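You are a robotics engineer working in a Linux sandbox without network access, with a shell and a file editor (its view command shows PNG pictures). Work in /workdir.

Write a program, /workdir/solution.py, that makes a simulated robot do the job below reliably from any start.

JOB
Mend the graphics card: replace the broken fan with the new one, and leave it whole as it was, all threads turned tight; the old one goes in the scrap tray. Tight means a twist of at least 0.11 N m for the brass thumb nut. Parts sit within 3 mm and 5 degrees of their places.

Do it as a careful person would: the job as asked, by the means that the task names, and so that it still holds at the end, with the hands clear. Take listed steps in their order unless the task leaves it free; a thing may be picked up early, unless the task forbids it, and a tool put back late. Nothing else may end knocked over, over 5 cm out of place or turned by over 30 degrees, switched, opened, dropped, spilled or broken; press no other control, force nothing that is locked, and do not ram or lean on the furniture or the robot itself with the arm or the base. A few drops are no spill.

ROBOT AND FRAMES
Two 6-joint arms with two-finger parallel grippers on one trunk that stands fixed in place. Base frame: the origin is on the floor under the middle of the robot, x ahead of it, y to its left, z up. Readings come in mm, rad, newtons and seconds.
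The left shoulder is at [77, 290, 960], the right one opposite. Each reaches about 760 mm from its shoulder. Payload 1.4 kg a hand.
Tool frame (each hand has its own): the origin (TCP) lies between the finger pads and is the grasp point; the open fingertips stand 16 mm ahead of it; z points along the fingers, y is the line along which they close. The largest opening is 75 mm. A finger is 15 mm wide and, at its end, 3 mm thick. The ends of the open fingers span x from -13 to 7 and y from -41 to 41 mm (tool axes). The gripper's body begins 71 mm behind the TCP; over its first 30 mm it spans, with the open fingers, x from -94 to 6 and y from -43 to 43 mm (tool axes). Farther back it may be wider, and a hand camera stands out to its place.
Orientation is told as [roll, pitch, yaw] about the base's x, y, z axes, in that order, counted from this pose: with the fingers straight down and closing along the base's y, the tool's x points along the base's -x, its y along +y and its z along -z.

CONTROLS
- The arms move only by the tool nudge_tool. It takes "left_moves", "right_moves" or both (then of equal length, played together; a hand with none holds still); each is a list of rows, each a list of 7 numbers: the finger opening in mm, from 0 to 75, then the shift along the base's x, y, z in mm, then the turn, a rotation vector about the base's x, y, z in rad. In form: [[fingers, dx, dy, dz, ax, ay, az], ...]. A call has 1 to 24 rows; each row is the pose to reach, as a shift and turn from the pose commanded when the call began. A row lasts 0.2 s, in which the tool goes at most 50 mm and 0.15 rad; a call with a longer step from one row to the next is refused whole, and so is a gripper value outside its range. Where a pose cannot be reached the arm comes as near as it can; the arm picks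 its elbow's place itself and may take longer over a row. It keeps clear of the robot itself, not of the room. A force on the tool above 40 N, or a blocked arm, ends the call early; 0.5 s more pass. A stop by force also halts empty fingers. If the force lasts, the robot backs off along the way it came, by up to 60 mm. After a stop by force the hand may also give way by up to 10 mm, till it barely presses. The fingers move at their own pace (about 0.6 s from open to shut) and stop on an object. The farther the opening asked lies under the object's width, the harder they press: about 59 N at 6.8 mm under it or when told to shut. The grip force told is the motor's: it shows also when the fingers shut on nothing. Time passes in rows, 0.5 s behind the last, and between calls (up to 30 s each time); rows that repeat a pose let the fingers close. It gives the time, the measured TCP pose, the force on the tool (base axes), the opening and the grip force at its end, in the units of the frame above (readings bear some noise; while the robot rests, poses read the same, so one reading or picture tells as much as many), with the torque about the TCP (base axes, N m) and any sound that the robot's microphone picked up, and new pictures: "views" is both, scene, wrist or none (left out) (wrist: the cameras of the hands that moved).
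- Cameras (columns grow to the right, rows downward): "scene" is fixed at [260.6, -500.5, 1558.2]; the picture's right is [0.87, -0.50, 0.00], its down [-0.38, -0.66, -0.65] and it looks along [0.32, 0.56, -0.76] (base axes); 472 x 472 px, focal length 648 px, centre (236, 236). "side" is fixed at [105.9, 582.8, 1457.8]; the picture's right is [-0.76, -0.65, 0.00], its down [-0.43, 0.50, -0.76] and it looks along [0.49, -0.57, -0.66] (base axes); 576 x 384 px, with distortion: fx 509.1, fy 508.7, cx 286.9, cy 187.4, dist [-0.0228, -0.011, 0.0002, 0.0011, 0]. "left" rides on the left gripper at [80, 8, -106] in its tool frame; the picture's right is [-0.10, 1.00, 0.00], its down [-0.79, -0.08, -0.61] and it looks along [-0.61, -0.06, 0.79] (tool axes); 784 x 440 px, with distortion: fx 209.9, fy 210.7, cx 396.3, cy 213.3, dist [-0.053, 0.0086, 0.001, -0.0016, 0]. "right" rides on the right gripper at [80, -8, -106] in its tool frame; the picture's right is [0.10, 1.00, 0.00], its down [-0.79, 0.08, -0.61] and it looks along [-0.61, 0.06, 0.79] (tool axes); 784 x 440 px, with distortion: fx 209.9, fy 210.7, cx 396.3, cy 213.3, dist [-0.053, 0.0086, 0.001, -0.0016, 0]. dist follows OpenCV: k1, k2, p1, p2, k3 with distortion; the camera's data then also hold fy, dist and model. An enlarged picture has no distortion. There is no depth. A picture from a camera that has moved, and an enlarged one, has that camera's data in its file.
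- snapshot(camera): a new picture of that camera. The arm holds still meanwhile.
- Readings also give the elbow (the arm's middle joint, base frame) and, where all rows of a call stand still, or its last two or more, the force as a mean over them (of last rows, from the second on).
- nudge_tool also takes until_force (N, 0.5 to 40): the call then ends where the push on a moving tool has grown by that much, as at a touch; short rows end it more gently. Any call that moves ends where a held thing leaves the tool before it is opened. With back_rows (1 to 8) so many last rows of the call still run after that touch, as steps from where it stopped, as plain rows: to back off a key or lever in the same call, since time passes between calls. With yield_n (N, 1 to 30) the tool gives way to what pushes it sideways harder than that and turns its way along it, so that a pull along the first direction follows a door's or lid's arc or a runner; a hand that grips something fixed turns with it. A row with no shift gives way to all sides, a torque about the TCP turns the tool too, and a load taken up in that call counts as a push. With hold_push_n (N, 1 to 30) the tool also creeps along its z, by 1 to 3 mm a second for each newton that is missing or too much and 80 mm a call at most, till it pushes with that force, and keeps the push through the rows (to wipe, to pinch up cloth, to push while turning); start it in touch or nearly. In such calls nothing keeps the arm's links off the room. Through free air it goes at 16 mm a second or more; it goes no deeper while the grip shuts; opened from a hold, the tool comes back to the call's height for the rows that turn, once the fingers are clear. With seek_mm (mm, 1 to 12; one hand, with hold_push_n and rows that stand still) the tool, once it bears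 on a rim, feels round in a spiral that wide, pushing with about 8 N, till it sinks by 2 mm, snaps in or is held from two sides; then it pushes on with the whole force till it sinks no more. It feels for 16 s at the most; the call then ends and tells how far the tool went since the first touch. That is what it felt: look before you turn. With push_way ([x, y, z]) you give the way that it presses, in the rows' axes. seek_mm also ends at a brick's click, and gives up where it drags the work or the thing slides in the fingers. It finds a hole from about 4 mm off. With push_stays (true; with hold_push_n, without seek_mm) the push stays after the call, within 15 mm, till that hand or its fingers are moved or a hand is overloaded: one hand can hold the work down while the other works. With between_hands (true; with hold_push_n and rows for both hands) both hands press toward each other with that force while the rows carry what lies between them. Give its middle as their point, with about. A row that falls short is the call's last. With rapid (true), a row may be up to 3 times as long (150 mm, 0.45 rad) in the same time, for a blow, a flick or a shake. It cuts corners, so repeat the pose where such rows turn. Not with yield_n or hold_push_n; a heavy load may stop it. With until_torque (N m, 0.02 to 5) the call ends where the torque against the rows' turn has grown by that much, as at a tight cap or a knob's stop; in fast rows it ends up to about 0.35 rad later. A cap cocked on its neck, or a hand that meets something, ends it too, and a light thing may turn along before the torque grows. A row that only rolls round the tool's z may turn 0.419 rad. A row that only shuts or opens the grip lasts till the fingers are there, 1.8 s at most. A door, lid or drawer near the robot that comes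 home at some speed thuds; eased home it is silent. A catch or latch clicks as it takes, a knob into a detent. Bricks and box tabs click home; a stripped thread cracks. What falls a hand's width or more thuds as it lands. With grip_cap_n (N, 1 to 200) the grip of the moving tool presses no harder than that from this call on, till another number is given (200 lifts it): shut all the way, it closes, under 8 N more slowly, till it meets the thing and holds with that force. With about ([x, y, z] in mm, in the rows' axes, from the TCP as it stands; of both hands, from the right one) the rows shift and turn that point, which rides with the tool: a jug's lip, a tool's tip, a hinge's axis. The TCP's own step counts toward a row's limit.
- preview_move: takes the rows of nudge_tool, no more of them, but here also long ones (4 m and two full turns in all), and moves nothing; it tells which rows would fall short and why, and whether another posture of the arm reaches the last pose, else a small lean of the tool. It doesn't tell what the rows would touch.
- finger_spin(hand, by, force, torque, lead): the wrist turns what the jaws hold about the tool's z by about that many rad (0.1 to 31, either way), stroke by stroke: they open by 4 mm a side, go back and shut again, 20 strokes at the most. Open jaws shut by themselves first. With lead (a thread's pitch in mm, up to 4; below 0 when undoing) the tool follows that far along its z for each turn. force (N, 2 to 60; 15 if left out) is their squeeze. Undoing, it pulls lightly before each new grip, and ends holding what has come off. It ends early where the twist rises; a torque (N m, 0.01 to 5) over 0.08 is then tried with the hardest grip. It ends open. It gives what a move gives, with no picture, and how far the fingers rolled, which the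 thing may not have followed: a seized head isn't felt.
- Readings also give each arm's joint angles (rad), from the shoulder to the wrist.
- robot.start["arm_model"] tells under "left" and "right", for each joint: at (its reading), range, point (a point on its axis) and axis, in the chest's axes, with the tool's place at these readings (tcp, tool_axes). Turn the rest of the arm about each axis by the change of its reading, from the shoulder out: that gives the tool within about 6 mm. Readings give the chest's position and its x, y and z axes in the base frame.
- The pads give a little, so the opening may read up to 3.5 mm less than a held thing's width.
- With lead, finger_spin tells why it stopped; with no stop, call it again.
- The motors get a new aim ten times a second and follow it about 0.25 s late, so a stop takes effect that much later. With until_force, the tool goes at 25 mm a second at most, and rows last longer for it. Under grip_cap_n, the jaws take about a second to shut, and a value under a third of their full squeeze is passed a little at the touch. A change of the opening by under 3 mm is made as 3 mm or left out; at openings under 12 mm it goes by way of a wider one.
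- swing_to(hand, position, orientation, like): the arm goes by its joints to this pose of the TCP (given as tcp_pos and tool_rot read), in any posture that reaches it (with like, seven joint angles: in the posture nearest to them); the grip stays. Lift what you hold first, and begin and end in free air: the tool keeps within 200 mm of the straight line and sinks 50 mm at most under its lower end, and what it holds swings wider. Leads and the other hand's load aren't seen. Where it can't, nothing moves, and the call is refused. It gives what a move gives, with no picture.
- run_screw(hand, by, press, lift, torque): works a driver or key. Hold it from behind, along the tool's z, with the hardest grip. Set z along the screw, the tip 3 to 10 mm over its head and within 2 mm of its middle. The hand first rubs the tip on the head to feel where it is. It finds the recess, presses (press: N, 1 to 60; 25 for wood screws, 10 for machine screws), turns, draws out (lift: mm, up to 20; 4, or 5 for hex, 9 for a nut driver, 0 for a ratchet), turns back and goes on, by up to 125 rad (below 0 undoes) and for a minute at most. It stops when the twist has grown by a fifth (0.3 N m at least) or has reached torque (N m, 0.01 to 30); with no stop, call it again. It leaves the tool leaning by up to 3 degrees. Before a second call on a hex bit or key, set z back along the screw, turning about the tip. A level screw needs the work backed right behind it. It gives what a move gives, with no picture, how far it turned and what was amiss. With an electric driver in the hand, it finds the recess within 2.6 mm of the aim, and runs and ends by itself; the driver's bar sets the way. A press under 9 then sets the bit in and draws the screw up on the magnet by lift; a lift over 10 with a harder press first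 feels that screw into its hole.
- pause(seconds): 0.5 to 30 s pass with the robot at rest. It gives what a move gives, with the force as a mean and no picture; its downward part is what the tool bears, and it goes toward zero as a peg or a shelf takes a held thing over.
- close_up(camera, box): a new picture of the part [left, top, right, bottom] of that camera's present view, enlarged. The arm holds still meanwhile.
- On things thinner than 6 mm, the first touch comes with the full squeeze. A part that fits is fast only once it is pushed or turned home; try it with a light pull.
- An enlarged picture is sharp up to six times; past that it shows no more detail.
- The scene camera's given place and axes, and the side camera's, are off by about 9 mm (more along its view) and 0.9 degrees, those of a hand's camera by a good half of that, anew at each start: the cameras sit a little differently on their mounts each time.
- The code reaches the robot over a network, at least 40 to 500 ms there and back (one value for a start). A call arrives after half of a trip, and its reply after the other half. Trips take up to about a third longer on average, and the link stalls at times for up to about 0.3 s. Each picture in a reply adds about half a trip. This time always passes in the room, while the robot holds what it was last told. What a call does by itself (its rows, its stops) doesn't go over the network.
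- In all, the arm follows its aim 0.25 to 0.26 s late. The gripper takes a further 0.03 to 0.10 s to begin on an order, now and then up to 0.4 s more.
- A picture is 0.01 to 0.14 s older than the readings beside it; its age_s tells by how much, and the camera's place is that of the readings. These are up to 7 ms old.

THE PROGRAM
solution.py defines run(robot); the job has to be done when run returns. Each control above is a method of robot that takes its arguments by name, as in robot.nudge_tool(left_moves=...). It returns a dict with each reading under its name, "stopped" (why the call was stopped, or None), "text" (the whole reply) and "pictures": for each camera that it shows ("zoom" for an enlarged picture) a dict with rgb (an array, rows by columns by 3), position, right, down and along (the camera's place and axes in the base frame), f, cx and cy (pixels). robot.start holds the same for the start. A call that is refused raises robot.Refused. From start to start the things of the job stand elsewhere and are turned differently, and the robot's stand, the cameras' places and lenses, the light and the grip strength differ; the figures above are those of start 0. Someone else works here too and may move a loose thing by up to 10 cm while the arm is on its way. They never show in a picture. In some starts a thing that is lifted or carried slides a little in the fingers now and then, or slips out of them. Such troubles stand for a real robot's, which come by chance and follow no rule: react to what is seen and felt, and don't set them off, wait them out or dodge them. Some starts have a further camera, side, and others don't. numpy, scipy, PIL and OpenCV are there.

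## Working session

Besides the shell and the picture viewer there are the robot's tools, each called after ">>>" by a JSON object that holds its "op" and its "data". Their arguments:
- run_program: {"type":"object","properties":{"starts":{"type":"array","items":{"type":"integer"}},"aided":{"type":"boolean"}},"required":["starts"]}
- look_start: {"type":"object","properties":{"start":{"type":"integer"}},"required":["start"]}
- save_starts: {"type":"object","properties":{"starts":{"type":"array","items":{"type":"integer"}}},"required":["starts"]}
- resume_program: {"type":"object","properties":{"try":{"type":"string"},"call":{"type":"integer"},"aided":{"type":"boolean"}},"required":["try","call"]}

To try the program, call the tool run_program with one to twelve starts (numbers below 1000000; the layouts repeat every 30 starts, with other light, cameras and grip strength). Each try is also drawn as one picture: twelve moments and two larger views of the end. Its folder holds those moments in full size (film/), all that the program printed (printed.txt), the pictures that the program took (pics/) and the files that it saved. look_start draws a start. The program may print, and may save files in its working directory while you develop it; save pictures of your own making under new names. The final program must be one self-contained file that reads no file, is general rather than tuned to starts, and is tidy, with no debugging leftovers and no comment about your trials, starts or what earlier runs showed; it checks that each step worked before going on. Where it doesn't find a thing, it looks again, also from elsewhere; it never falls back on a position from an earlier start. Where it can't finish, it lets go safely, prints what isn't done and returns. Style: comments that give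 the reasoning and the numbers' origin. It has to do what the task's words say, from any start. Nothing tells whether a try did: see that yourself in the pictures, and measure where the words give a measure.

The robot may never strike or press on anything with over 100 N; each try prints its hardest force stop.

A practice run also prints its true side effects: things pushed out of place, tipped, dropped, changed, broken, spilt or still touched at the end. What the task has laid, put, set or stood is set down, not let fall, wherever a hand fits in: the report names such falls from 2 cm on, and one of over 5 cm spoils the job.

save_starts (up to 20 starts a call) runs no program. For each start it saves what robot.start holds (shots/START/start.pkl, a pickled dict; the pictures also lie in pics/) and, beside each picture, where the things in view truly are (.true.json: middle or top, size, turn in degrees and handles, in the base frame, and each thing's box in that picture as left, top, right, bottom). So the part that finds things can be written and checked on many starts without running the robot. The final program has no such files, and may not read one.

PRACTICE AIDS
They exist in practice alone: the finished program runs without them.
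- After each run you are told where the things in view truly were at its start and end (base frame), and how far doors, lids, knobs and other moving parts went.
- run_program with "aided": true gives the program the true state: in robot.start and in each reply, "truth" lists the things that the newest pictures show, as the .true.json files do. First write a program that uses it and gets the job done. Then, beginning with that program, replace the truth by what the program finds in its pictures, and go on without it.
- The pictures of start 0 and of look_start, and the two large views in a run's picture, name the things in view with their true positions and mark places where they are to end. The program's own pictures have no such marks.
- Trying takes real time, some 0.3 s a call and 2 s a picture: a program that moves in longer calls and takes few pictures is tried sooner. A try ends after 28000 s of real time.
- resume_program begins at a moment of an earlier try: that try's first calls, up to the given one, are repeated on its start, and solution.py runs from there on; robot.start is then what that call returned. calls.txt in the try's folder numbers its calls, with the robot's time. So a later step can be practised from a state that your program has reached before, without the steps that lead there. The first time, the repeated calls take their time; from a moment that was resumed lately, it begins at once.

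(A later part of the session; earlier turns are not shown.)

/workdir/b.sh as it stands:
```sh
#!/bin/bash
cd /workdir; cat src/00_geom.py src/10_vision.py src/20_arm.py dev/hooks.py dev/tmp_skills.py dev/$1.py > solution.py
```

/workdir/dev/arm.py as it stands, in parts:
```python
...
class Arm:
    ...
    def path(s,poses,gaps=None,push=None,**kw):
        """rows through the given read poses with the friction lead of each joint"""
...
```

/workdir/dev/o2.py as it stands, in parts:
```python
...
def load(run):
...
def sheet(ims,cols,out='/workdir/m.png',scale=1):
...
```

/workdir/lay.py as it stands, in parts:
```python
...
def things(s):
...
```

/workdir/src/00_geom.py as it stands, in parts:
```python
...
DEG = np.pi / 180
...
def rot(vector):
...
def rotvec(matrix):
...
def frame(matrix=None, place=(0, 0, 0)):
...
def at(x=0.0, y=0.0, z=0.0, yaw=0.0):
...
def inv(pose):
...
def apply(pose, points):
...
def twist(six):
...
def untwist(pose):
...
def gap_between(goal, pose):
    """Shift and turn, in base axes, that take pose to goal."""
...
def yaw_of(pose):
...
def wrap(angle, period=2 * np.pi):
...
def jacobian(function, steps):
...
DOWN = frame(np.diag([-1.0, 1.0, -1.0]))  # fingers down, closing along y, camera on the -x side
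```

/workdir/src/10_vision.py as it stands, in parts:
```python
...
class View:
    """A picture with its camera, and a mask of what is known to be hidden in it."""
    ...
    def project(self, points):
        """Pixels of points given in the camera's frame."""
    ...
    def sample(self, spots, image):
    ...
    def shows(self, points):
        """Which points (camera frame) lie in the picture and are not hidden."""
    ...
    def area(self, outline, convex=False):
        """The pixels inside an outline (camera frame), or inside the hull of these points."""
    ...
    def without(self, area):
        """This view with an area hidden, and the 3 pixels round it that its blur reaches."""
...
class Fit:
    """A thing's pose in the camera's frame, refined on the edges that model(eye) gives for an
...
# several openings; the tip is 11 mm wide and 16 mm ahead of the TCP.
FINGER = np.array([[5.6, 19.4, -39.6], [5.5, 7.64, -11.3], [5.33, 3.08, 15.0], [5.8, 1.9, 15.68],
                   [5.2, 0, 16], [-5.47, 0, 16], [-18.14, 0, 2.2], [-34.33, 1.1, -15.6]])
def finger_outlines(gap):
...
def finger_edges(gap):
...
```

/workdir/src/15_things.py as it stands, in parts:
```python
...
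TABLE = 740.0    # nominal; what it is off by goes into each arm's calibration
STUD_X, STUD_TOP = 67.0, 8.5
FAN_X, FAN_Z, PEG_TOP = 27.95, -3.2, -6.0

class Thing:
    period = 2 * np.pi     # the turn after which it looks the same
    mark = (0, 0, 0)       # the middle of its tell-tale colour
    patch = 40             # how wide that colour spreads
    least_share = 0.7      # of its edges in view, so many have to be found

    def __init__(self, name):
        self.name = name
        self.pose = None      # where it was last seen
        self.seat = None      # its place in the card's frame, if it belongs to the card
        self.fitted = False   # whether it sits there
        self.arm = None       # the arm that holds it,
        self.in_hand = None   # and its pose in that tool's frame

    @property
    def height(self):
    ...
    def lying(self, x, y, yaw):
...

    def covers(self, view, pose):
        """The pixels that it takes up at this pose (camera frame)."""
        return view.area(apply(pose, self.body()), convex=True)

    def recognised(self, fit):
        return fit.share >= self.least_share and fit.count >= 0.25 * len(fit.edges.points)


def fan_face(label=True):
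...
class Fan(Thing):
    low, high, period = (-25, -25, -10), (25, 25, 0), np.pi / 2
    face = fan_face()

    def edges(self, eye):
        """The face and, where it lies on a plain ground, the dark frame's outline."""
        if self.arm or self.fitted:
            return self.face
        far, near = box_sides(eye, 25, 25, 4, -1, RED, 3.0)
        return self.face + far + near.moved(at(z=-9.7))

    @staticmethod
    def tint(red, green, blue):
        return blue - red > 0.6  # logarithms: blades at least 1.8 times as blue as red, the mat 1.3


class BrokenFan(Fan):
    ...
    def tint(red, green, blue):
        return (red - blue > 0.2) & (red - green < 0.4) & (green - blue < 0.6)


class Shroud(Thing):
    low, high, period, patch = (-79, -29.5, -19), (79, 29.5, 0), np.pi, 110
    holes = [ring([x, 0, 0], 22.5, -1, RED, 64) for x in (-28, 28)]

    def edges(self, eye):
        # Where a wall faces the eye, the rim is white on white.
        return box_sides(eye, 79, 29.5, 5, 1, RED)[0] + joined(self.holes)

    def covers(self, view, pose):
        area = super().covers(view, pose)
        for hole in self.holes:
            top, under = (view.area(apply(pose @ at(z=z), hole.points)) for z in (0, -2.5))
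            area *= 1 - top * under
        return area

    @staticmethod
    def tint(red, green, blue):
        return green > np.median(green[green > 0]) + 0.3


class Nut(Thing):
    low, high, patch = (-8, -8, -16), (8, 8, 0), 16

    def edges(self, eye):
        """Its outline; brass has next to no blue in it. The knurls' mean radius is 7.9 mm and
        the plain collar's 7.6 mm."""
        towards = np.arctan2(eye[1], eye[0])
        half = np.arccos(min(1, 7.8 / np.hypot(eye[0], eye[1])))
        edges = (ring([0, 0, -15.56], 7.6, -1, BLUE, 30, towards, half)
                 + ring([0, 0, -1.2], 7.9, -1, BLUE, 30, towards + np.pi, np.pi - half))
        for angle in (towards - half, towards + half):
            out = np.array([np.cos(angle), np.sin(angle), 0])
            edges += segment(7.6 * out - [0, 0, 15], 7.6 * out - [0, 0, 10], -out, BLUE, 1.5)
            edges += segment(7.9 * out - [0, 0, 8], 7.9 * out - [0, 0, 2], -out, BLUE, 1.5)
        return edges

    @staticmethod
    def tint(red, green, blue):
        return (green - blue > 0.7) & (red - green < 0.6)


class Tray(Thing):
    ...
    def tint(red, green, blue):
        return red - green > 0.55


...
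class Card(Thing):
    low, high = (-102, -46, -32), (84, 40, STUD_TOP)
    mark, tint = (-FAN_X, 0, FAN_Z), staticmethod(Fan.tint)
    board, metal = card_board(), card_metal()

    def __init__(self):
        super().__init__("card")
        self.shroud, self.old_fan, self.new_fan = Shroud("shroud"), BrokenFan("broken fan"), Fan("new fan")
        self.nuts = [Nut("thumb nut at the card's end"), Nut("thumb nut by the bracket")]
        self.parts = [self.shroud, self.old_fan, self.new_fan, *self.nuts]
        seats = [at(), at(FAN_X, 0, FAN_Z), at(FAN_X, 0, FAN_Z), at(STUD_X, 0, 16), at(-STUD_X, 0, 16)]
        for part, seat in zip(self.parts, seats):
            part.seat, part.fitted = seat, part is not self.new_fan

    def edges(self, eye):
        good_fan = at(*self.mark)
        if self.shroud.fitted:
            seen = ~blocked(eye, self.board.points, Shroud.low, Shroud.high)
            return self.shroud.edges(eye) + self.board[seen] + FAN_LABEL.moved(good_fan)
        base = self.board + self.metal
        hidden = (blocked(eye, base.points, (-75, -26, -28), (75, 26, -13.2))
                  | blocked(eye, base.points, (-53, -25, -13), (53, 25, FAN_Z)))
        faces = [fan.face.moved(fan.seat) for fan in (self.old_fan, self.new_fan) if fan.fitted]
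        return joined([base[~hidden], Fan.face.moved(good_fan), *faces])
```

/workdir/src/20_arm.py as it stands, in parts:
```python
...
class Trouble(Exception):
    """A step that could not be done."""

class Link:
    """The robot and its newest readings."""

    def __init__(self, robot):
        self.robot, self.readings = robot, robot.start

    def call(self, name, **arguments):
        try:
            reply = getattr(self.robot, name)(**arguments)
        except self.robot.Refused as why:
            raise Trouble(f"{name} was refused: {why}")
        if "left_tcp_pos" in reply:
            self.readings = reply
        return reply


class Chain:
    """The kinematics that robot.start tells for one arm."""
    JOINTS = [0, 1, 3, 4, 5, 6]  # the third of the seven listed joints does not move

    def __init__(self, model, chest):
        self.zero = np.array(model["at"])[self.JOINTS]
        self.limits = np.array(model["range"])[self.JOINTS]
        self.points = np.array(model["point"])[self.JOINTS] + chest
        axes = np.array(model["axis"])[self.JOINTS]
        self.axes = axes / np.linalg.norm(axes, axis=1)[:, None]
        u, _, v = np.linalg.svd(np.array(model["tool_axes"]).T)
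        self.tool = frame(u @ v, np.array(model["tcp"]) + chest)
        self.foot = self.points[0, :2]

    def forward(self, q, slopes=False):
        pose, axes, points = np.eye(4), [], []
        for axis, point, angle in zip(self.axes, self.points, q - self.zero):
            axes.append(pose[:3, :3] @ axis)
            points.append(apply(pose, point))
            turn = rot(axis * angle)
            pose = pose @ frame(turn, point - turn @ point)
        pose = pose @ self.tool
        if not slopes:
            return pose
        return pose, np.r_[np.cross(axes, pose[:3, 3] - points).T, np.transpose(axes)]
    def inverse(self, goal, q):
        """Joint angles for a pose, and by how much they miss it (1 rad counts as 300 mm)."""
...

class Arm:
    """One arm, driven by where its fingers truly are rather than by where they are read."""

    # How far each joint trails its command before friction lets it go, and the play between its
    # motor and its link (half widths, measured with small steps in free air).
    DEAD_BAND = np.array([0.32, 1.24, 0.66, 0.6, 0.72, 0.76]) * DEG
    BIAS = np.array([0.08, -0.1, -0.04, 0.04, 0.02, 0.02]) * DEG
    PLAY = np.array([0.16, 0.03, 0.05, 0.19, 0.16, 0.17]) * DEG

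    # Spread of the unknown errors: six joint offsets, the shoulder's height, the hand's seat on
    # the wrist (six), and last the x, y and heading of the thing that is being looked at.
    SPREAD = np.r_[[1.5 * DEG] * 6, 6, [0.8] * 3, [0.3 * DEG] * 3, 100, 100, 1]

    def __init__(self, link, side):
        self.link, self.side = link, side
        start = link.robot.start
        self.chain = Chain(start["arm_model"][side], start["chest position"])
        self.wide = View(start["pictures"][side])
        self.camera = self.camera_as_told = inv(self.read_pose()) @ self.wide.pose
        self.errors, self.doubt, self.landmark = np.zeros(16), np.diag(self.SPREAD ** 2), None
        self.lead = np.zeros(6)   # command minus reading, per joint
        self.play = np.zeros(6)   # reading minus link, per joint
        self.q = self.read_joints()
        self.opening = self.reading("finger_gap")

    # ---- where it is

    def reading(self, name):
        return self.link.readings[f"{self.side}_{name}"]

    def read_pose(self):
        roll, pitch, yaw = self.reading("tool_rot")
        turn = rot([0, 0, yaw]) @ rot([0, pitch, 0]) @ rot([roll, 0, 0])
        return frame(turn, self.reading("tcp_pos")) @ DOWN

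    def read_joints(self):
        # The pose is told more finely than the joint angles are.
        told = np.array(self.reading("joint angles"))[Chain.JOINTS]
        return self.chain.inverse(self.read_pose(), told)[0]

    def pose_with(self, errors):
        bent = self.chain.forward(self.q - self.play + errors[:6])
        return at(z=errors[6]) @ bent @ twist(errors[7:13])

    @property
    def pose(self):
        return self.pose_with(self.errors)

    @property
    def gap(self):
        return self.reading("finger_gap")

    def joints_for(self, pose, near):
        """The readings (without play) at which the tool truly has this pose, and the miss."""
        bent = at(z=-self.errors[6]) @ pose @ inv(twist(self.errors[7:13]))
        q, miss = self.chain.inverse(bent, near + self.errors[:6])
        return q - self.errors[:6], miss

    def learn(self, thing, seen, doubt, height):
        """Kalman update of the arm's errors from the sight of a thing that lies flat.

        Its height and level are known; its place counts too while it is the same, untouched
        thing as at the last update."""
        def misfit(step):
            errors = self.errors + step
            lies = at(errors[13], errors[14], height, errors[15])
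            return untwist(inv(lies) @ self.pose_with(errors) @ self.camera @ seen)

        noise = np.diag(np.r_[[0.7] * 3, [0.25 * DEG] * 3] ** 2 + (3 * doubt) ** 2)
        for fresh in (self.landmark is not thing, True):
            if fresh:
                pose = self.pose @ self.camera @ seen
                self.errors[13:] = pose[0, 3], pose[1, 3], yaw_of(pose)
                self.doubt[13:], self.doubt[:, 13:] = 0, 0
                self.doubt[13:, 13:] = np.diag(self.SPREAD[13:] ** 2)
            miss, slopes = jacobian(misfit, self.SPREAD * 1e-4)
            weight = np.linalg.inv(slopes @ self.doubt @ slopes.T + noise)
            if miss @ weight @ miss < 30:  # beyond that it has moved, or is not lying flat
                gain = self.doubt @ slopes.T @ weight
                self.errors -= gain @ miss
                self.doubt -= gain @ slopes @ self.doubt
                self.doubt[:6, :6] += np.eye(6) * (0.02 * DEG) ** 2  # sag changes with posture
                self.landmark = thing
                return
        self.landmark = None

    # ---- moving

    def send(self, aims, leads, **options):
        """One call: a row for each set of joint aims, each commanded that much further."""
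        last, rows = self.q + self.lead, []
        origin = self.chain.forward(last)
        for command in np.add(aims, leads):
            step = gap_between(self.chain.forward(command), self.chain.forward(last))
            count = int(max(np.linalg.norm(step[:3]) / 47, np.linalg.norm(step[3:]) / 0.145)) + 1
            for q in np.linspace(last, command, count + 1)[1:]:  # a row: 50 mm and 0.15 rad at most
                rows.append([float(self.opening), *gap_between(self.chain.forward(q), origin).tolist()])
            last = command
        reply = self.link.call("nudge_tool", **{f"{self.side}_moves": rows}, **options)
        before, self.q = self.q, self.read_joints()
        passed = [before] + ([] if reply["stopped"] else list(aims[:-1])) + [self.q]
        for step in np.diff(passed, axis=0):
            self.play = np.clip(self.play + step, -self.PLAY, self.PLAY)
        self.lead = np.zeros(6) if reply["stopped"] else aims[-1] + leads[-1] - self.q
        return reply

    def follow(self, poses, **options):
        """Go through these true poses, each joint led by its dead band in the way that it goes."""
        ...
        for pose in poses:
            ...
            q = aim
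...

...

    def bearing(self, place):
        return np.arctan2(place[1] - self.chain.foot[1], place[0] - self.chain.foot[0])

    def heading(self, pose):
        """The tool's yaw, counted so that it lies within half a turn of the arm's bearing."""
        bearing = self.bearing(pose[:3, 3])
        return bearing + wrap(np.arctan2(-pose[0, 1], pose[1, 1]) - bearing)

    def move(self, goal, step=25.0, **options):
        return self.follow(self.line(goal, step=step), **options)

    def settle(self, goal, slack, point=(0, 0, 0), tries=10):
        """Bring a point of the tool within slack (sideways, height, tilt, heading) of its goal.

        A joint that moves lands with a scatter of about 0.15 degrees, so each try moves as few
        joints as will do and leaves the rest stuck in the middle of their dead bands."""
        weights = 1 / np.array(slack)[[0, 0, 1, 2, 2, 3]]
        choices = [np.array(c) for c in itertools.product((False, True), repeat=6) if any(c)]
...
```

View /workdir/m.png

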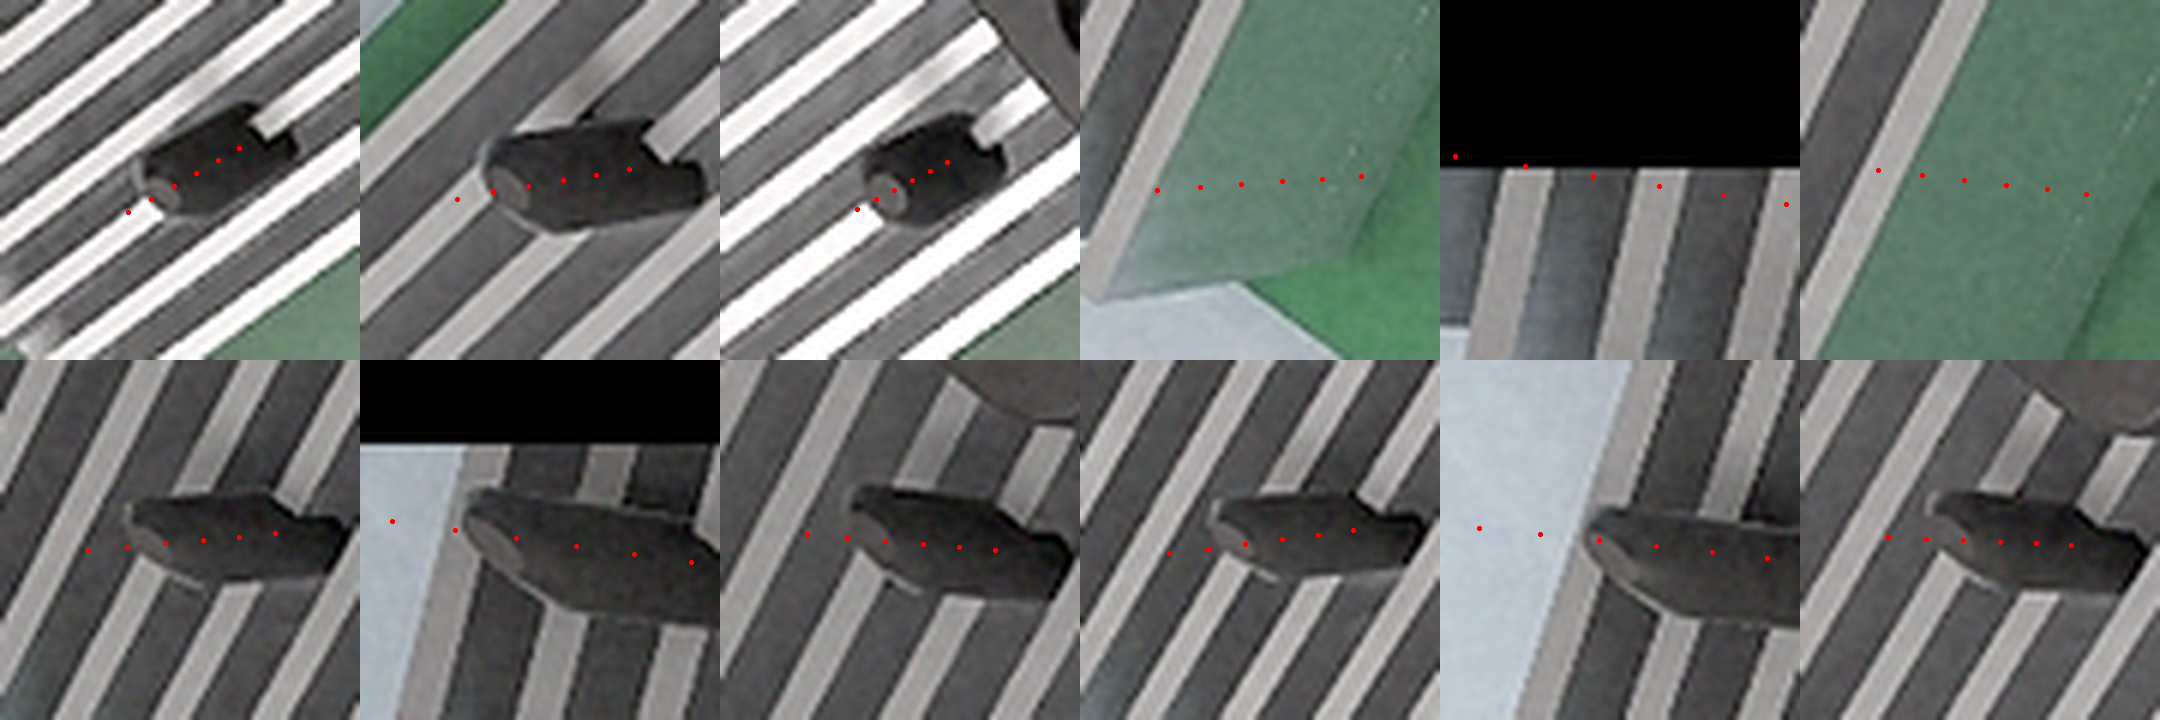

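```bash
cd /workdir && cp -r src src_old && python3 - <<'E'
import re
s=open('src/20_arm.py').read()
head=s[:s.index('class Link:')]
chain=s[s.index('class Chain:'):s.index('class Arm:')]
chain=chain.replace('''        self.foot = self.points[0, :2]
''','''        self.foot = self.points[0, :2]
        self.wrist = apply(inv(self.tool), self.points[3])
        self.length = np.linalg.norm(np.diff(self.points[1:4], axis=0), axis=1).sum()
''')
chain=chain.rstrip()+'''

    def bearing(self, place):
        return np.arctan2(place[1] - self.foot[1], place[0] - self.foot[0])

    def roll(self, pose):
        """How far a tool that points about downward is turned from the arm's bearing."""
        return wrap(np.arctan2(-pose[0, 1], pose[1, 1]) - self.bearing(pose[:3, 3]))

    def stretch(self, pose):
        """The distance from shoulder to wrist at this pose, as a share of the longest."""
        wrist = apply(pose, self.wrist)
        out = np.linalg.norm(wrist[:2] - self.foot) - np.linalg.norm(self.points[1, :2] - self.foot)
        return np.hypot(out, wrist[2] - self.points[1, 2]) / self.length


'''
link='''class Link:
    """The robot and its newest readings."""

    def __init__(self, robot):
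        self.robot, self.readings = robot, robot.start

    def call(self, name, **arguments):
        try:
            reply = getattr(self.robot, name)(**arguments)
        except self.robot.Refused as why:
            raise Trouble(f"{name} was refused: {why}")
        if "left_tcp_pos" in reply:
            self.readings = reply
        return reply


class Camera:
    """A camera that is fixed in the room."""

    def __init__(self, link, name):
        self.link, self.name = link, name
        self.wide = View(link.robot.start["pictures"][name])

    @property
    def pose(self):
        return self.wide.pose

    def view(self, reply):
        view = View(next(iter(reply["pictures"].values())))
        view.pose = self.pose
        return view

    def snapshot(self):
        return self.view(self.link.call("snapshot", camera=self.name))

    def close_up(self, points):
        """An enlarged picture that holds these points (base frame)."""
        size = np.array([self.wide.width, self.wide.height])
        spots = self.wide.project(apply(inv(self.pose), points))
        low, high = np.clip(spots.min(0), 0, size - 40), np.clip(spots.max(0), 40, size)
        box = [int(v) for v in (*low, *np.maximum(high, low + 20))]
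        return self.view(self.link.call("close_up", camera=self.name, box=box))


class HandCamera(Camera):
    """A camera that rides on a hand. The hand is masked out of its views."""

    def __init__(self, arm):
        super().__init__(arm.link, arm.side)
        self.arm = arm
        self.seat = self.seat_as_told = inv(arm.read_pose()) @ self.wide.pose

    @property
    def pose(self):
        return self.arm.pose @ self.seat

    def view(self, reply):
        view = super().view(reply)
        outlines = [apply(inv(self.seat), outline) for outline in finger_outlines(self.arm.gap)]
        return view.without(np.max([view.area(outline) for outline in outlines], 0))

    def calibrate(self):
        """Find the camera's true seat on the hand from the open fingers in its picture."""
        told, edges = inv(self.seat_as_told), finger_edges(self.arm.gap)
        view = super().view(self.link.call("close_up", camera=self.name, box=[306, 170, 486, 270]))
        fit = max((Fit(view, lambda eye: edges, told @ at(0.8 * across, y, 0.6 * across),
                       (8, 8, 8, 0.008, 0.008, 0.008), (30, 20, 12, 8, 5, 3, 2), told)
                   for across in (-9, -4.5, 0, 4.5, 9) for y in (-7, 0, 7)), key=lambda fit: fit.count)
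        self.seat = inv(fit.pose)
        return fit.share > 0.7


'''
arm='''class Arm:
    """One arm, driven by where its fingers truly are rather than by where they are read."""

    # How far each joint trails its command before friction lets it go, and the play between its
    # motor and its link (half widths, measured with small steps in free air).
    DEAD_BAND = np.array([0.32, 1.24, 0.66, 0.6, 0.72, 0.76]) * DEG
    BIAS = np.array([0.08, -0.1, -0.04, 0.04, 0.02, 0.02]) * DEG
    PLAY = np.array([0.16, 0.03, 0.05, 0.19, 0.16, 0.17]) * DEG

    # Spread of the unknown errors: six joint offsets, the shoulder's height, the hand's seat on
    # the wrist (six), and last the x, y and heading of the thing that is being looked at.
    SPREAD = np.r_[[1.5 * DEG] * 6, 6, [0.8] * 3, [0.3 * DEG] * 3, 100, 100, 1]

    def __init__(self, link, side):
        self.link, self.side = link, side
        start = link.robot.start
        self.chain = Chain(start["arm_model"][side], start["chest position"])
        self.errors, self.doubt, self.landmark = np.zeros(16), np.diag(self.SPREAD ** 2), None
        self.lead = np.zeros(6)   # command minus reading, per joint
        self.play = np.zeros(6)   # reading minus link, per joint
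        self.q = self.read_joints()
        self.opening = min(75.0, self.gap)
        self.camera = HandCamera(self)
        self.held = None

    # ---- where it is

    def reading(self, name):
        return self.link.readings[f"{self.side}_{name}"]

    def read_pose(self):
        roll, pitch, yaw = self.reading("tool_rot")
        turn = rot([0, 0, yaw]) @ rot([0, pitch, 0]) @ rot([roll, 0, 0])
        return frame(turn, self.reading("tcp_pos")) @ DOWN

    def read_joints(self):
        # The pose is told more finely than the joint angles are.
        told = np.array(self.reading("joint angles"))[Chain.JOINTS]
        return self.chain.inverse(self.read_pose(), told)[0]

    def pose_with(self, errors):
        bent = self.chain.forward(self.q - self.play + errors[:6])
        return at(z=errors[6]) @ bent @ twist(errors[7:13])

    @property
    def pose(self):
        return self.pose_with(self.errors)

    @property
    def gap(self):
        return self.reading("finger_gap")

    def joints_for(self, pose, near):
        """The readings (without play) at which the tool truly has this pose, and the miss."""
        bent = at(z=-self.errors[6]) @ pose @ inv(twist(self.errors[7:13]))
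        q, miss = self.chain.inverse(bent, near + self.errors[:6])
        return q - self.errors[:6], miss

    def learn(self, thing, fit):
        """Kalman update of the arm's errors from the sight of a thing that lies flat.

        Its height and level are known. Its place is taken, in this order, to be just what it was
        at the last update, about where it was last seen, or anywhere."""
        def misfit(step):
            errors = self.errors + step
            lies = thing.lying(*errors[13:])
            return untwist(inv(lies) @ self.pose_with(errors) @ self.camera.seat @ fit.pose)

        noise = np.diag(np.r_[[0.7] * 3, [0.25 * DEG] * 3] ** 2 + (3 * fit.doubt) ** 2)
        places = [(None, None)] * (self.landmark is thing)
        places += [(thing.pose, (8, 8, 3 * DEG))] * (thing.pose is not None)
        for pose, spread in places + [(self.camera.pose @ fit.pose, self.SPREAD[13:])]:
            if pose is not None:
                self.errors[13:] = pose[0, 3], pose[1, 3], yaw_of(pose)
                self.doubt[13:], self.doubt[:, 13:] = 0, 0
                self.doubt[13:, 13:] = np.diag(np.square(spread))
            miss, slopes = jacobian(misfit, self.SPREAD * 1e-4)
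            weight = np.linalg.inv(slopes @ self.doubt @ slopes.T + noise)
            if miss @ weight @ miss < 22:  # chi-square of six values, passed once in a thousand
                gain = self.doubt @ slopes.T @ weight
                self.errors -= gain @ miss
                self.doubt -= gain @ slopes @ self.doubt
                self.doubt[:6, :6] += np.eye(6) * (0.02 * DEG) ** 2  # sag changes with posture
                self.landmark = thing
                return
        self.landmark = None

    # ---- moving

    def send(self, rows, **options):
        """Play rows of (opening, joint aims, how much further each joint is commanded).

        Tells whether until_torque ended them; any other stop is a Trouble."""
        limits = np.array([47, 0.145]) * (3 if options.get("rapid") else 1)  # just under a row's
        last, steps = self.q + self.lead, []
        for opening, aim, lead in rows:
            step = gap_between(self.chain.forward(aim + lead), self.chain.forward(last))
            count = int(max(np.linalg.norm(step.reshape(2, 3), axis=1) / limits)) + 1
            steps += [(opening, aim, command) for command in np.linspace(last, aim + lead, count + 1)[1:]]
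            last = aim + lead
        for first in range(0, len(steps), 24):
            openings, aims, commands = zip(*steps[first:first + 24])
            origin = self.chain.forward(self.q + self.lead)
            moves = [[float(opening), *gap_between(self.chain.forward(command), origin).tolist()]
                     for opening, command in zip(openings, commands)]
            reply = self.link.call("nudge_tool", **{f"{self.side}_moves": moves}, **options)
            stop = reply["stopped"] or next((key for key in reply if "out of reach" in key), None)
            if stop and not reply["stopped"]:  # the command is then unknown, and a swing sets it anew
                self.link.call("swing_to", hand=self.side, position=self.reading("tcp_pos"),
                               orientation=self.reading("tool_rot"), like=self.reading("joint angles"))
            before, self.q, self.opening = self.q, self.read_joints(), openings[-1]
            for step in np.diff([before, *(() if stop else aims[:-1]), self.q], axis=0):
                self.play = np.clip(self.play + step, -self.PLAY, self.PLAY)
            self.lead = np.zeros(6) if stop else commands[-1] - self.q
            if stop and "until_torque" in options and "torque" in stop:
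                return True
            if stop:
                raise Trouble(f"the {self.side} arm stopped: {stop}")
        return False

    def follow(self, poses, opening=None, **options):
        """Go through these true poses, each joint led by its dead band in the way that it goes.

        With an opening the fingers go there first, while the arm pushes no way."""
        q, rows, way = self.q - self.play, [], np.clip(self.lead / self.DEAD_BAND, -1, 1)
        if opening is None:
            opening = self.opening
        else:
            rows, way = [(self.opening, self.q, self.BIAS)] * 2 + [(opening, self.q, self.BIAS)], 0
        for pose in poses:
            aim, miss = self.joints_for(pose, q)
            if miss > 5:
                raise Trouble(f"the {self.side} arm cannot reach {pose[:3, 3].round()}")
            way = np.clip(way + (aim - q) / (0.1 * DEG), -1, 1)
            rows.append((opening, aim + way * self.PLAY, way * self.DEAD_BAND + self.BIAS))
            q = aim
        rest = rows[-1:] * (2 if len(poses) > 1 else 0)  # lets the joints stop before they are read
        return self.send(rows + rest, **options)

    def fingers(self, opening):
        self.follow([], opening)

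    def line(self, goal, step, start=None):
        """Poses on the straight way to goal; the wrist turns round by the side it can."""
        start = self.pose if start is None else start
        headings = [self.chain.bearing(pose[:3, 3]) + self.chain.roll(pose) for pose in (start, goal)]
        leans = [rot([0, 0, -h]) @ pose[:3, :3] for h, pose in zip(headings, (start, goal))]
        lean, shift = rotvec(leans[1] @ leans[0].T), goal[:3, 3] - start[:3, 3]
        turn = headings[1] - headings[0]
        count = int(max(np.linalg.norm(shift) / step, np.hypot(np.linalg.norm(lean), turn) / 0.12)) + 1
        return [frame(rot([0, 0, headings[0] + s * turn]) @ rot(s * lean) @ leans[0],
                      start[:3, 3] + s * shift) for s in np.arange(1, count + 1) / count]

    def move(self, goal, step=10.0, opening=None):
        self.follow(self.line(goal, step), opening)

    def settle(self, goal, slack, point=(0, 0, 0), tries=10):
        """Bring a point of the tool within slack (sideways, height, tilt, heading) of its goal.

        A joint that moves lands with a scatter of about 0.15 degrees, so each try moves as few
        joints as will do and leaves the rest stuck in the middle of their dead bands. Gives the
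        number of tries that it took."""
        weights = 1 / np.array(slack)[[0, 0, 1, 2, 2, 3]]
        choices = [np.array(c) for c in itertools.product((False, True), repeat=6) if any(c)]
        for done in range(tries):
            pose = self.pose
            miss = gap_between(goal @ at(*point), pose @ at(*point)) * weights
            if abs(miss).max() < 1:
                return done
            slopes = self.chain.forward(self.q, True)[1]
            slopes[:3] += np.cross(slopes[3:].T, pose[:3, :3] @ point).T
            slopes *= weights[:, None]
            best, step = np.inf, None
            for moved in choices:
                part = np.linalg.lstsq(slopes[:, moved], miss, rcond=None)[0]
                cost = (np.sum((miss - slopes[:, moved] @ part) ** 2)
                        + np.sum((slopes[:, moved] * 0.07 * DEG) ** 2))
                if cost < best:
                    best, step = cost, np.zeros(6)
                    step[moved] = part
            way = np.sign(step)
            step *= min(1, 2.5 * DEG / abs(step).max())
            aim = self.q + step + abs(way) * (way * self.PLAY - self.play)
            lead = way * np.maximum(0.9 * self.DEAD_BAND, way * (self.lead - self.BIAS))
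            self.send([(self.opening, aim, self.BIAS + lead)])
        return tries
'''
open('src/20_arm.py','w').write(head+link+chain+arm)

s=open('src/15_things.py').read()
s=s.replace('''class Thing:
    period = 2 * np.pi     # the turn after which it looks the same
''','''class Thing:
    period = 2 * np.pi     # the turn after which it looks the same
    ways = 2               # from so many sides the fingers can take it
''')
s=s.replace('''        self.pose = None      # where it was last seen
''','''        self.pose = None      # where it was last seen,
        self.missing = False  # and whether it has since failed to be there
''')
s=s.replace('''        self.arm = None       # the arm that holds it,
        self.in_hand = None   # and its pose in that tool's frame
''','''        self.in_hand = None   # its pose in the tool's frame, while it is held
''')
s=s.replace('''    def covers(self, view, pose):
        """The pixels that it takes up at this pose (camera frame)."""''','''    def underside(self, margin=0):
        """Points at most 12 mm apart all over its bottom."""
        ticks = [np.linspace(a - margin, b + margin, int((b - a + 2 * margin) / 12) + 2)
                 for a, b in zip(self.low[:2], self.high[:2])]
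        return np.array([[x, y, self.low[2]] for x in ticks[0] for y in ticks[1]])

    def distance(self, points):
        """How far points (base frame) lie outside it, seen from above."""
        local = apply(inv(self.pose), points)[..., :2]
        return np.linalg.norm(local - np.clip(local, self.low[:2], self.high[:2]), axis=-1)

    def grip(self, yaw, lean):
        """The tool's pose in this thing's frame. The hand leans back towards its camera to reach
        farther; it then also takes the thing nearer its edge, and the tip's lower corner, 5.5 mm
        off its middle, keeps the same depth."""
        tip = at(-17 * lean, 0, 5.5 * np.sin(lean) - self.depth)
        return at(self.balance, yaw=yaw) @ tip @ frame(rot([0, -lean, 0])) @ at(z=FINGER_TIP) @ DOWN

    def covers(self, view, pose):
        """The pixels that it takes up at this pose (camera frame)."""''')
s=s.replace('''fit.count >= 0.25 * len(fit.edges.points)''','''fit.count >= min(50, 0.3 * len(fit.edges.points))''')
s=s.replace('''    least_share = 0.7      # of its edges in view, so many have to be found
''','''    least_share = 0.7      # of its edges in view, so many have to be found
    balance = 0            # the x of its centre of mass
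    leeway = 0.07          # how far from level it may be found
''')
s=s.replace('''    low, high, period = (-25, -25, -10), (25, 25, 0), np.pi / 2
    face = fan_face()
''','''    low, high, period, ways = (-25, -25, -10), (25, 25, 0), np.pi / 2, 4
    width, opening, depth = 50, 68, 8
    clear = PEG_TOP - FAN_Z + 10   # so far above its seat it is just off its pins
    face = fan_face()
''')
s=s.replace('if self.arm or self.fitted:','if self.fitted or self.in_hand is not None:')
s=s.replace('''    holes = [ring''','''    width, opening, depth = 59, 75, 12
    clear = STUD_TOP + 2.4
    holes = [ring''')
s=s.replace('''    low, high, patch = (-8, -8, -16), (8, 8, 0), 16
''','''    low, high, patch, period, ways = (-8, -8, -16), (8, 8, 0), 16, 0, 8
    width, opening, depth = 15.8, 34, 10
    clear, leeway = STUD_TOP, 0.003
''')
s=s.replace('''    low, high = (-102, -46, -32), (84, 40, STUD_TOP)
''','''    low, high = (-102, -42, -32), (84, 38, 16)
    width, opening, depth, balance = 59, 75, 14, -5
''')
s=s.replace('''    def __init__(self):
        super().__init__("card")''','''    def __init__(self):
        super().__init__("card")''')
open('src/15_things.py','w').write(s)

s=open('src/10_vision.py').read()
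s=s.replace('''FINGER = np.array(''','''FINGER_TIP = 16
FINGER = np.array(''')
s+='''

def hand_points(gap):
    """Points on the hand's underside, in the tool's frame: the fingers, and the body with the
    camera. The body's size is as told; the camera's housing ends at x = 97 and z = -93."""
    outline = np.r_[FINGER, [[-62, 5, -43], [-10, 10, -16]]]
    fingers = np.concatenate([outline * [1, s, 1] + [0, s * gap / 2, 0] for s in (1, -1)])
    body = [[x, y, -71] for x in (-94, -44, 6) for y in (-60, -30, 0, 30, 60)]
    camera = [[x, y, z] for x, z in ((35, -90), (65, -90), (97, -93), (105, -125)) for y in (-32, 0, 32)]
    return fingers, np.array(body + camera, float)
'''
open('src/10_vision.py','w').write(s)
E
cat > src/30_table.py <<'E'


# ---------------------------------------------------------------- the table

class Ground:
    """The table seen from above: where the mat is, and how far the view over it is open."""
    CELL, CORNER = 2.5, np.array([100, -560])
    GRID = np.dstack([*(np.mgrid[:320, :500] * CELL + CORNER[:, None, None]), np.zeros((320, 500))])

    # Beyond the mat anything may stand, and the leaflet does. It rises 265 mm as it leans back
    # about 100, and the same steep slope is kept from the things on the mat.
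    SLOPE = 2.5

    def __init__(self):
        self.mat, self.open = np.zeros((2, 320, 500), np.uint8)
        self.room = self.beyond = np.zeros((320, 500), np.float32)

    def cells(self, points):
        cells = np.round((np.asarray(points)[..., :2] - self.CORNER) / self.CELL).astype(int)
        return tuple(np.clip(cells, 0, np.array(self.mat.shape) - 1).T)

    def colours(self, view, z):
        """Which cells of the plane at height z a view shows, and their red, green and blue as
        logarithms relative to the mat's, which takes out the lamps' and the camera's cast."""
        points = apply(inv(view.pose), self.GRID + [0, 0, z])
        shown = view.shows(points)
        colours = np.log(view.sample(view.project(points), view.image) + 8)
        middle = shown & (abs(self.GRID[..., :2] - [430, 50]) < [130, 250]).all(-1)  # mostly mat
        if middle.sum() < 1000:
            middle = shown
        return shown, np.moveaxis(colours - np.median(colours[middle], 0), -1, 0)

    def seeds(self, view, thing):
        """The places where a view shows most of this thing's colour, best first."""
        z = thing.lying(0, 0, 0)[2, 3] + thing.mark[2]
        shown, colours = self.colours(view, z)
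        size = int(thing.patch / self.CELL) | 1
        amount = cv2.GaussianBlur((shown & thing.tint(*colours)).astype(np.float32), (0, 0), size / 3)
        peaks = (amount > 0.08) & (amount >= cv2.dilate(amount, np.ones((size, size))))
        return (self.GRID[peaks] + [0, 0, z])[np.argsort(-amount[peaks])]

    def add(self, view, things):
        """Take in the mat that a view shows: the largest patch of its colour, in light or shade,
        together with what is known to lie on it."""
        shown, (red, green, blue) = self.colours(view, TABLE)
        plain = shown & (abs(blue - red) < 0.11) & (abs(2 * green - red - blue) < 0.08) & (abs(green) < 1)
        plain = cv2.morphologyEx(plain.astype(np.uint8), cv2.MORPH_OPEN, np.ones((7, 7)))
        for thing in things:
            plain |= thing.distance(self.GRID) < 20
        outlines = cv2.findContours(plain, cv2.RETR_EXTERNAL, cv2.CHAIN_APPROX_NONE)[0]
        if not outlines:
            return
        outline = max(outlines, key=cv2.contourArea)
        cv2.fillPoly(self.mat, [cv2.convexHull(outline)], 1)
        eye = tuple(int(v) for v in self.cells(view.pose[:3, 3])[::-1])
        for point in outline[:, 0]:  # nothing tall stands between the eye and the mat that it sees
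            cv2.line(self.open, eye, tuple(int(v) for v in point), 1, 2)
        self.open[self.GRID[..., 0] < 300] = 1  # where the arms themselves stand
        self.room = cv2.distanceTransform(self.mat & self.open, cv2.DIST_L2, 5) * self.CELL
        self.beyond = cv2.distanceTransform(1 - self.open, cv2.DIST_L2, 5) * self.CELL

    def headroom(self, points, things, margin):
        """How far the lowest of these points is above what stands within margin of it."""
        beyond = self.beyond[self.cells(points)]
        tops = np.where(beyond > 0, TABLE + self.SLOPE * (beyond + margin), 0)
        for thing in things:
            top = thing.pose[2, 3] + thing.high[2]
            tops = np.maximum(tops, top - self.SLOPE * np.maximum(thing.distance(points) - margin, 0))
        return (points[:, 2] - tops).min()

    def free(self, thing, pose, others, margin):
        """Whether the thing would lie on the mat here, that far from its edge and the others."""
        points = apply(pose, thing.underside())
        return (self.room[self.cells(points)].min() > margin
                and all(other.distance(points).min() > margin for other in others))

    def places(self, near):
        """Places on the mat, 15 mm apart, the nearest first."""
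        places = self.GRID[::6, ::6, :2][self.room[::6, ::6] > 30]
        return places[np.argsort(np.linalg.norm(places - near[:2], axis=1))]
E
python3 - <<'E'
s=open('/workdir/src/15_things.py').read()
s=s.replace("return blue - red > 0.6  # logarithms: blades at least 1.8 times as blue as red, the mat 1.3","return blue - red > 0.35")
s=s.replace("return (red - blue > 0.2) & (red - green < 0.4) & (green - blue < 0.6)","return (red - blue > 0.45) & (red - green < 0.55) & (green - blue < 0.7)")
s=s.replace("return green > np.median(green[green > 0]) + 0.3","return (green > 0.25) & (red - blue > 0.1)")
s=s.replace("return (green - blue > 0.7) & (red - green < 0.6)","return (green - blue > 0.7) & (red - green < 0.75)")
s=s.replace("return red - green > 0.55","return red - green > 0.75")
open('/workdir/src/15_things.py','w').write(s)
E
cat > dev/h7.py <<'E'
exec(open('/workdir/dev/o2.py').read())
sys.path.insert(0,'/workdir'); from lay import things
ims=[]
for s in (31,35,39,40,47,50,57,59):
    L=load(f'015_start{s}'); th=things(s%30)
    for i in (5,11):
        k=L[i][1]; v=View(list(L[i][2]['pictures'].values())[0]); v.pose=k['pose']
        v=v.without(np.max([v.area(apply(inv(k['X']),o)) for o in finger_outlines(k['gap'])],0))
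        g=Ground(); t=time.time(); g.add(v,[]); t=time.time()-t
        shown,col=g.colours(v,TABLE); im=np.clip(np.exp(np.moveaxis(col,0,-1))*110,0,255)*shown[...,None]; im=np.ascontiguousarray(im.astype(np.uint8))
        cv2.drawContours(im,cv2.findContours(g.mat&g.open,cv2.RETR_LIST,cv2.CHAIN_APPROX_NONE)[0],-1,(0,255,0),1)
        out=f'{s} {i} {t:.2f}'
        for T,c in((Fan('f'),(0,0,255)),(Tray('t'),(255,255,0)),(Nut('n'),(255,0,255)),(Shroud('s'),(0,255,255)),(BrokenFan('b'),(255,128,0))):
            S=g.seeds(v,T); out+=f' {T.name}{len(S)}'
            for n,p in enumerate(S[:3]): cv2.circle(im,tuple(int(x) for x in g.cells(p)[::-1]),9-3*n,c,1)
        print(out); ims.append(Image.fromarray(im[::-1,::-1]))
sheet(ims,4)
E
python3 dev/h7.py
```

```text
31 5 0.05 f2 t1 n2 s7 b8
31 11 0.04 f5 t1 n1 s6 b8
35 5 0.04 f2 t1 n2 s4 b17
35 11 0.05 f2 t1 n2 s5 b9
39 5 0.04 f2 t1 n2 s5 b11
39 11 0.04 f3 t1 n3 s8 b11
40 5 0.04 f3 t1 n1 s3 b162
40 11 0.05 f2 t1 n2 s6 b10
47 5 0.04 f1 t1 n3 s5 b13
47 11 0.04 f5 t1 n2 s7 b8
50 5 0.04 f1 t1 n2 s6 b780
50 11 0.04 f2 t1 n1 s8 b8
57 5 0.04 f1 t1 n2 s3 b92
57 11 0.04 f2 t1 n2 s3 b14
59 5 0.04 f1 t1 n1 s5 b10
59 11 0.04 f2 t1 n3 s5 b8
```

View /workdir/m.png

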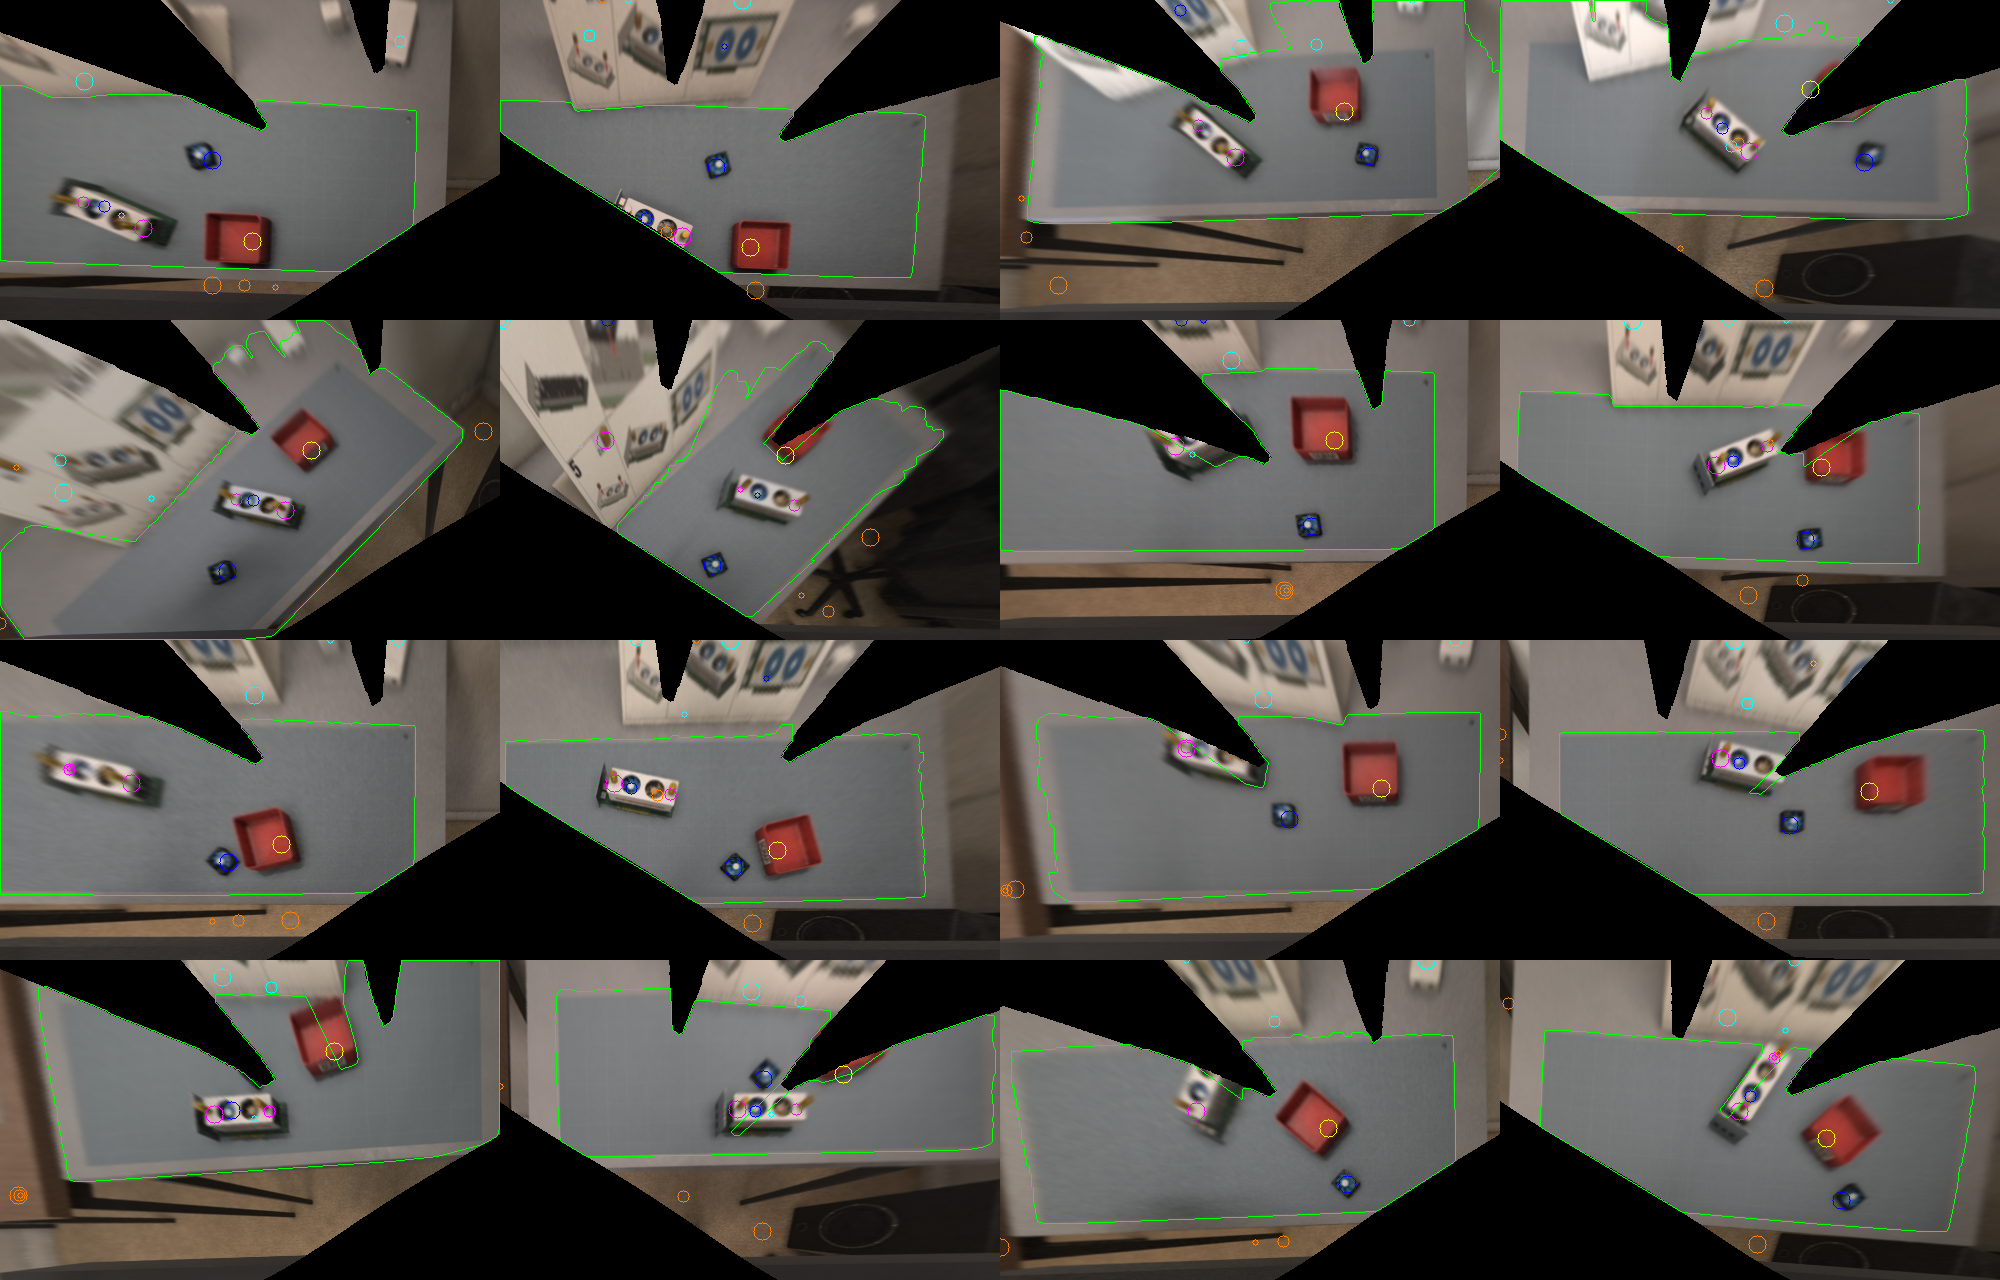

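```bash
cd /workdir && cat > dev/h8.py <<'E'
exec(open('/workdir/dev/o2.py').read())
ims=[]
for s in (31,35,39,40,47,50,57,59):
    L=load(f'015_start{s}')
    for i in (5,11):
        k=L[i][1]; v=View(list(L[i][2]['pictures'].values())[0]); v.pose=k['pose']
        v=v.without(np.max([v.area(apply(inv(k['X']),o)) for o in finger_outlines(k['gap'])],0))
        g=Ground(); shown,(r,gr,b)=g.colours(v,TABLE); c=cv2.GaussianBlur(b-r,(0,0),1.5)
        lv=np.digitize(c,[-.3,-.2,-.12,-.08,-.04,.04,.08]); pal=np.array([[90,0,0],[200,0,0],[255,140,0],[255,255,0],[0,200,0],[128,128,128],[0,200,255],[0,0,255]],np.uint8)
        ims.append(Image.fromarray((pal[lv]*shown[...,None])[::-1,::-1]))
sheet(ims,4)
E
python3 dev/h8.py
```

```text
(no output)
```

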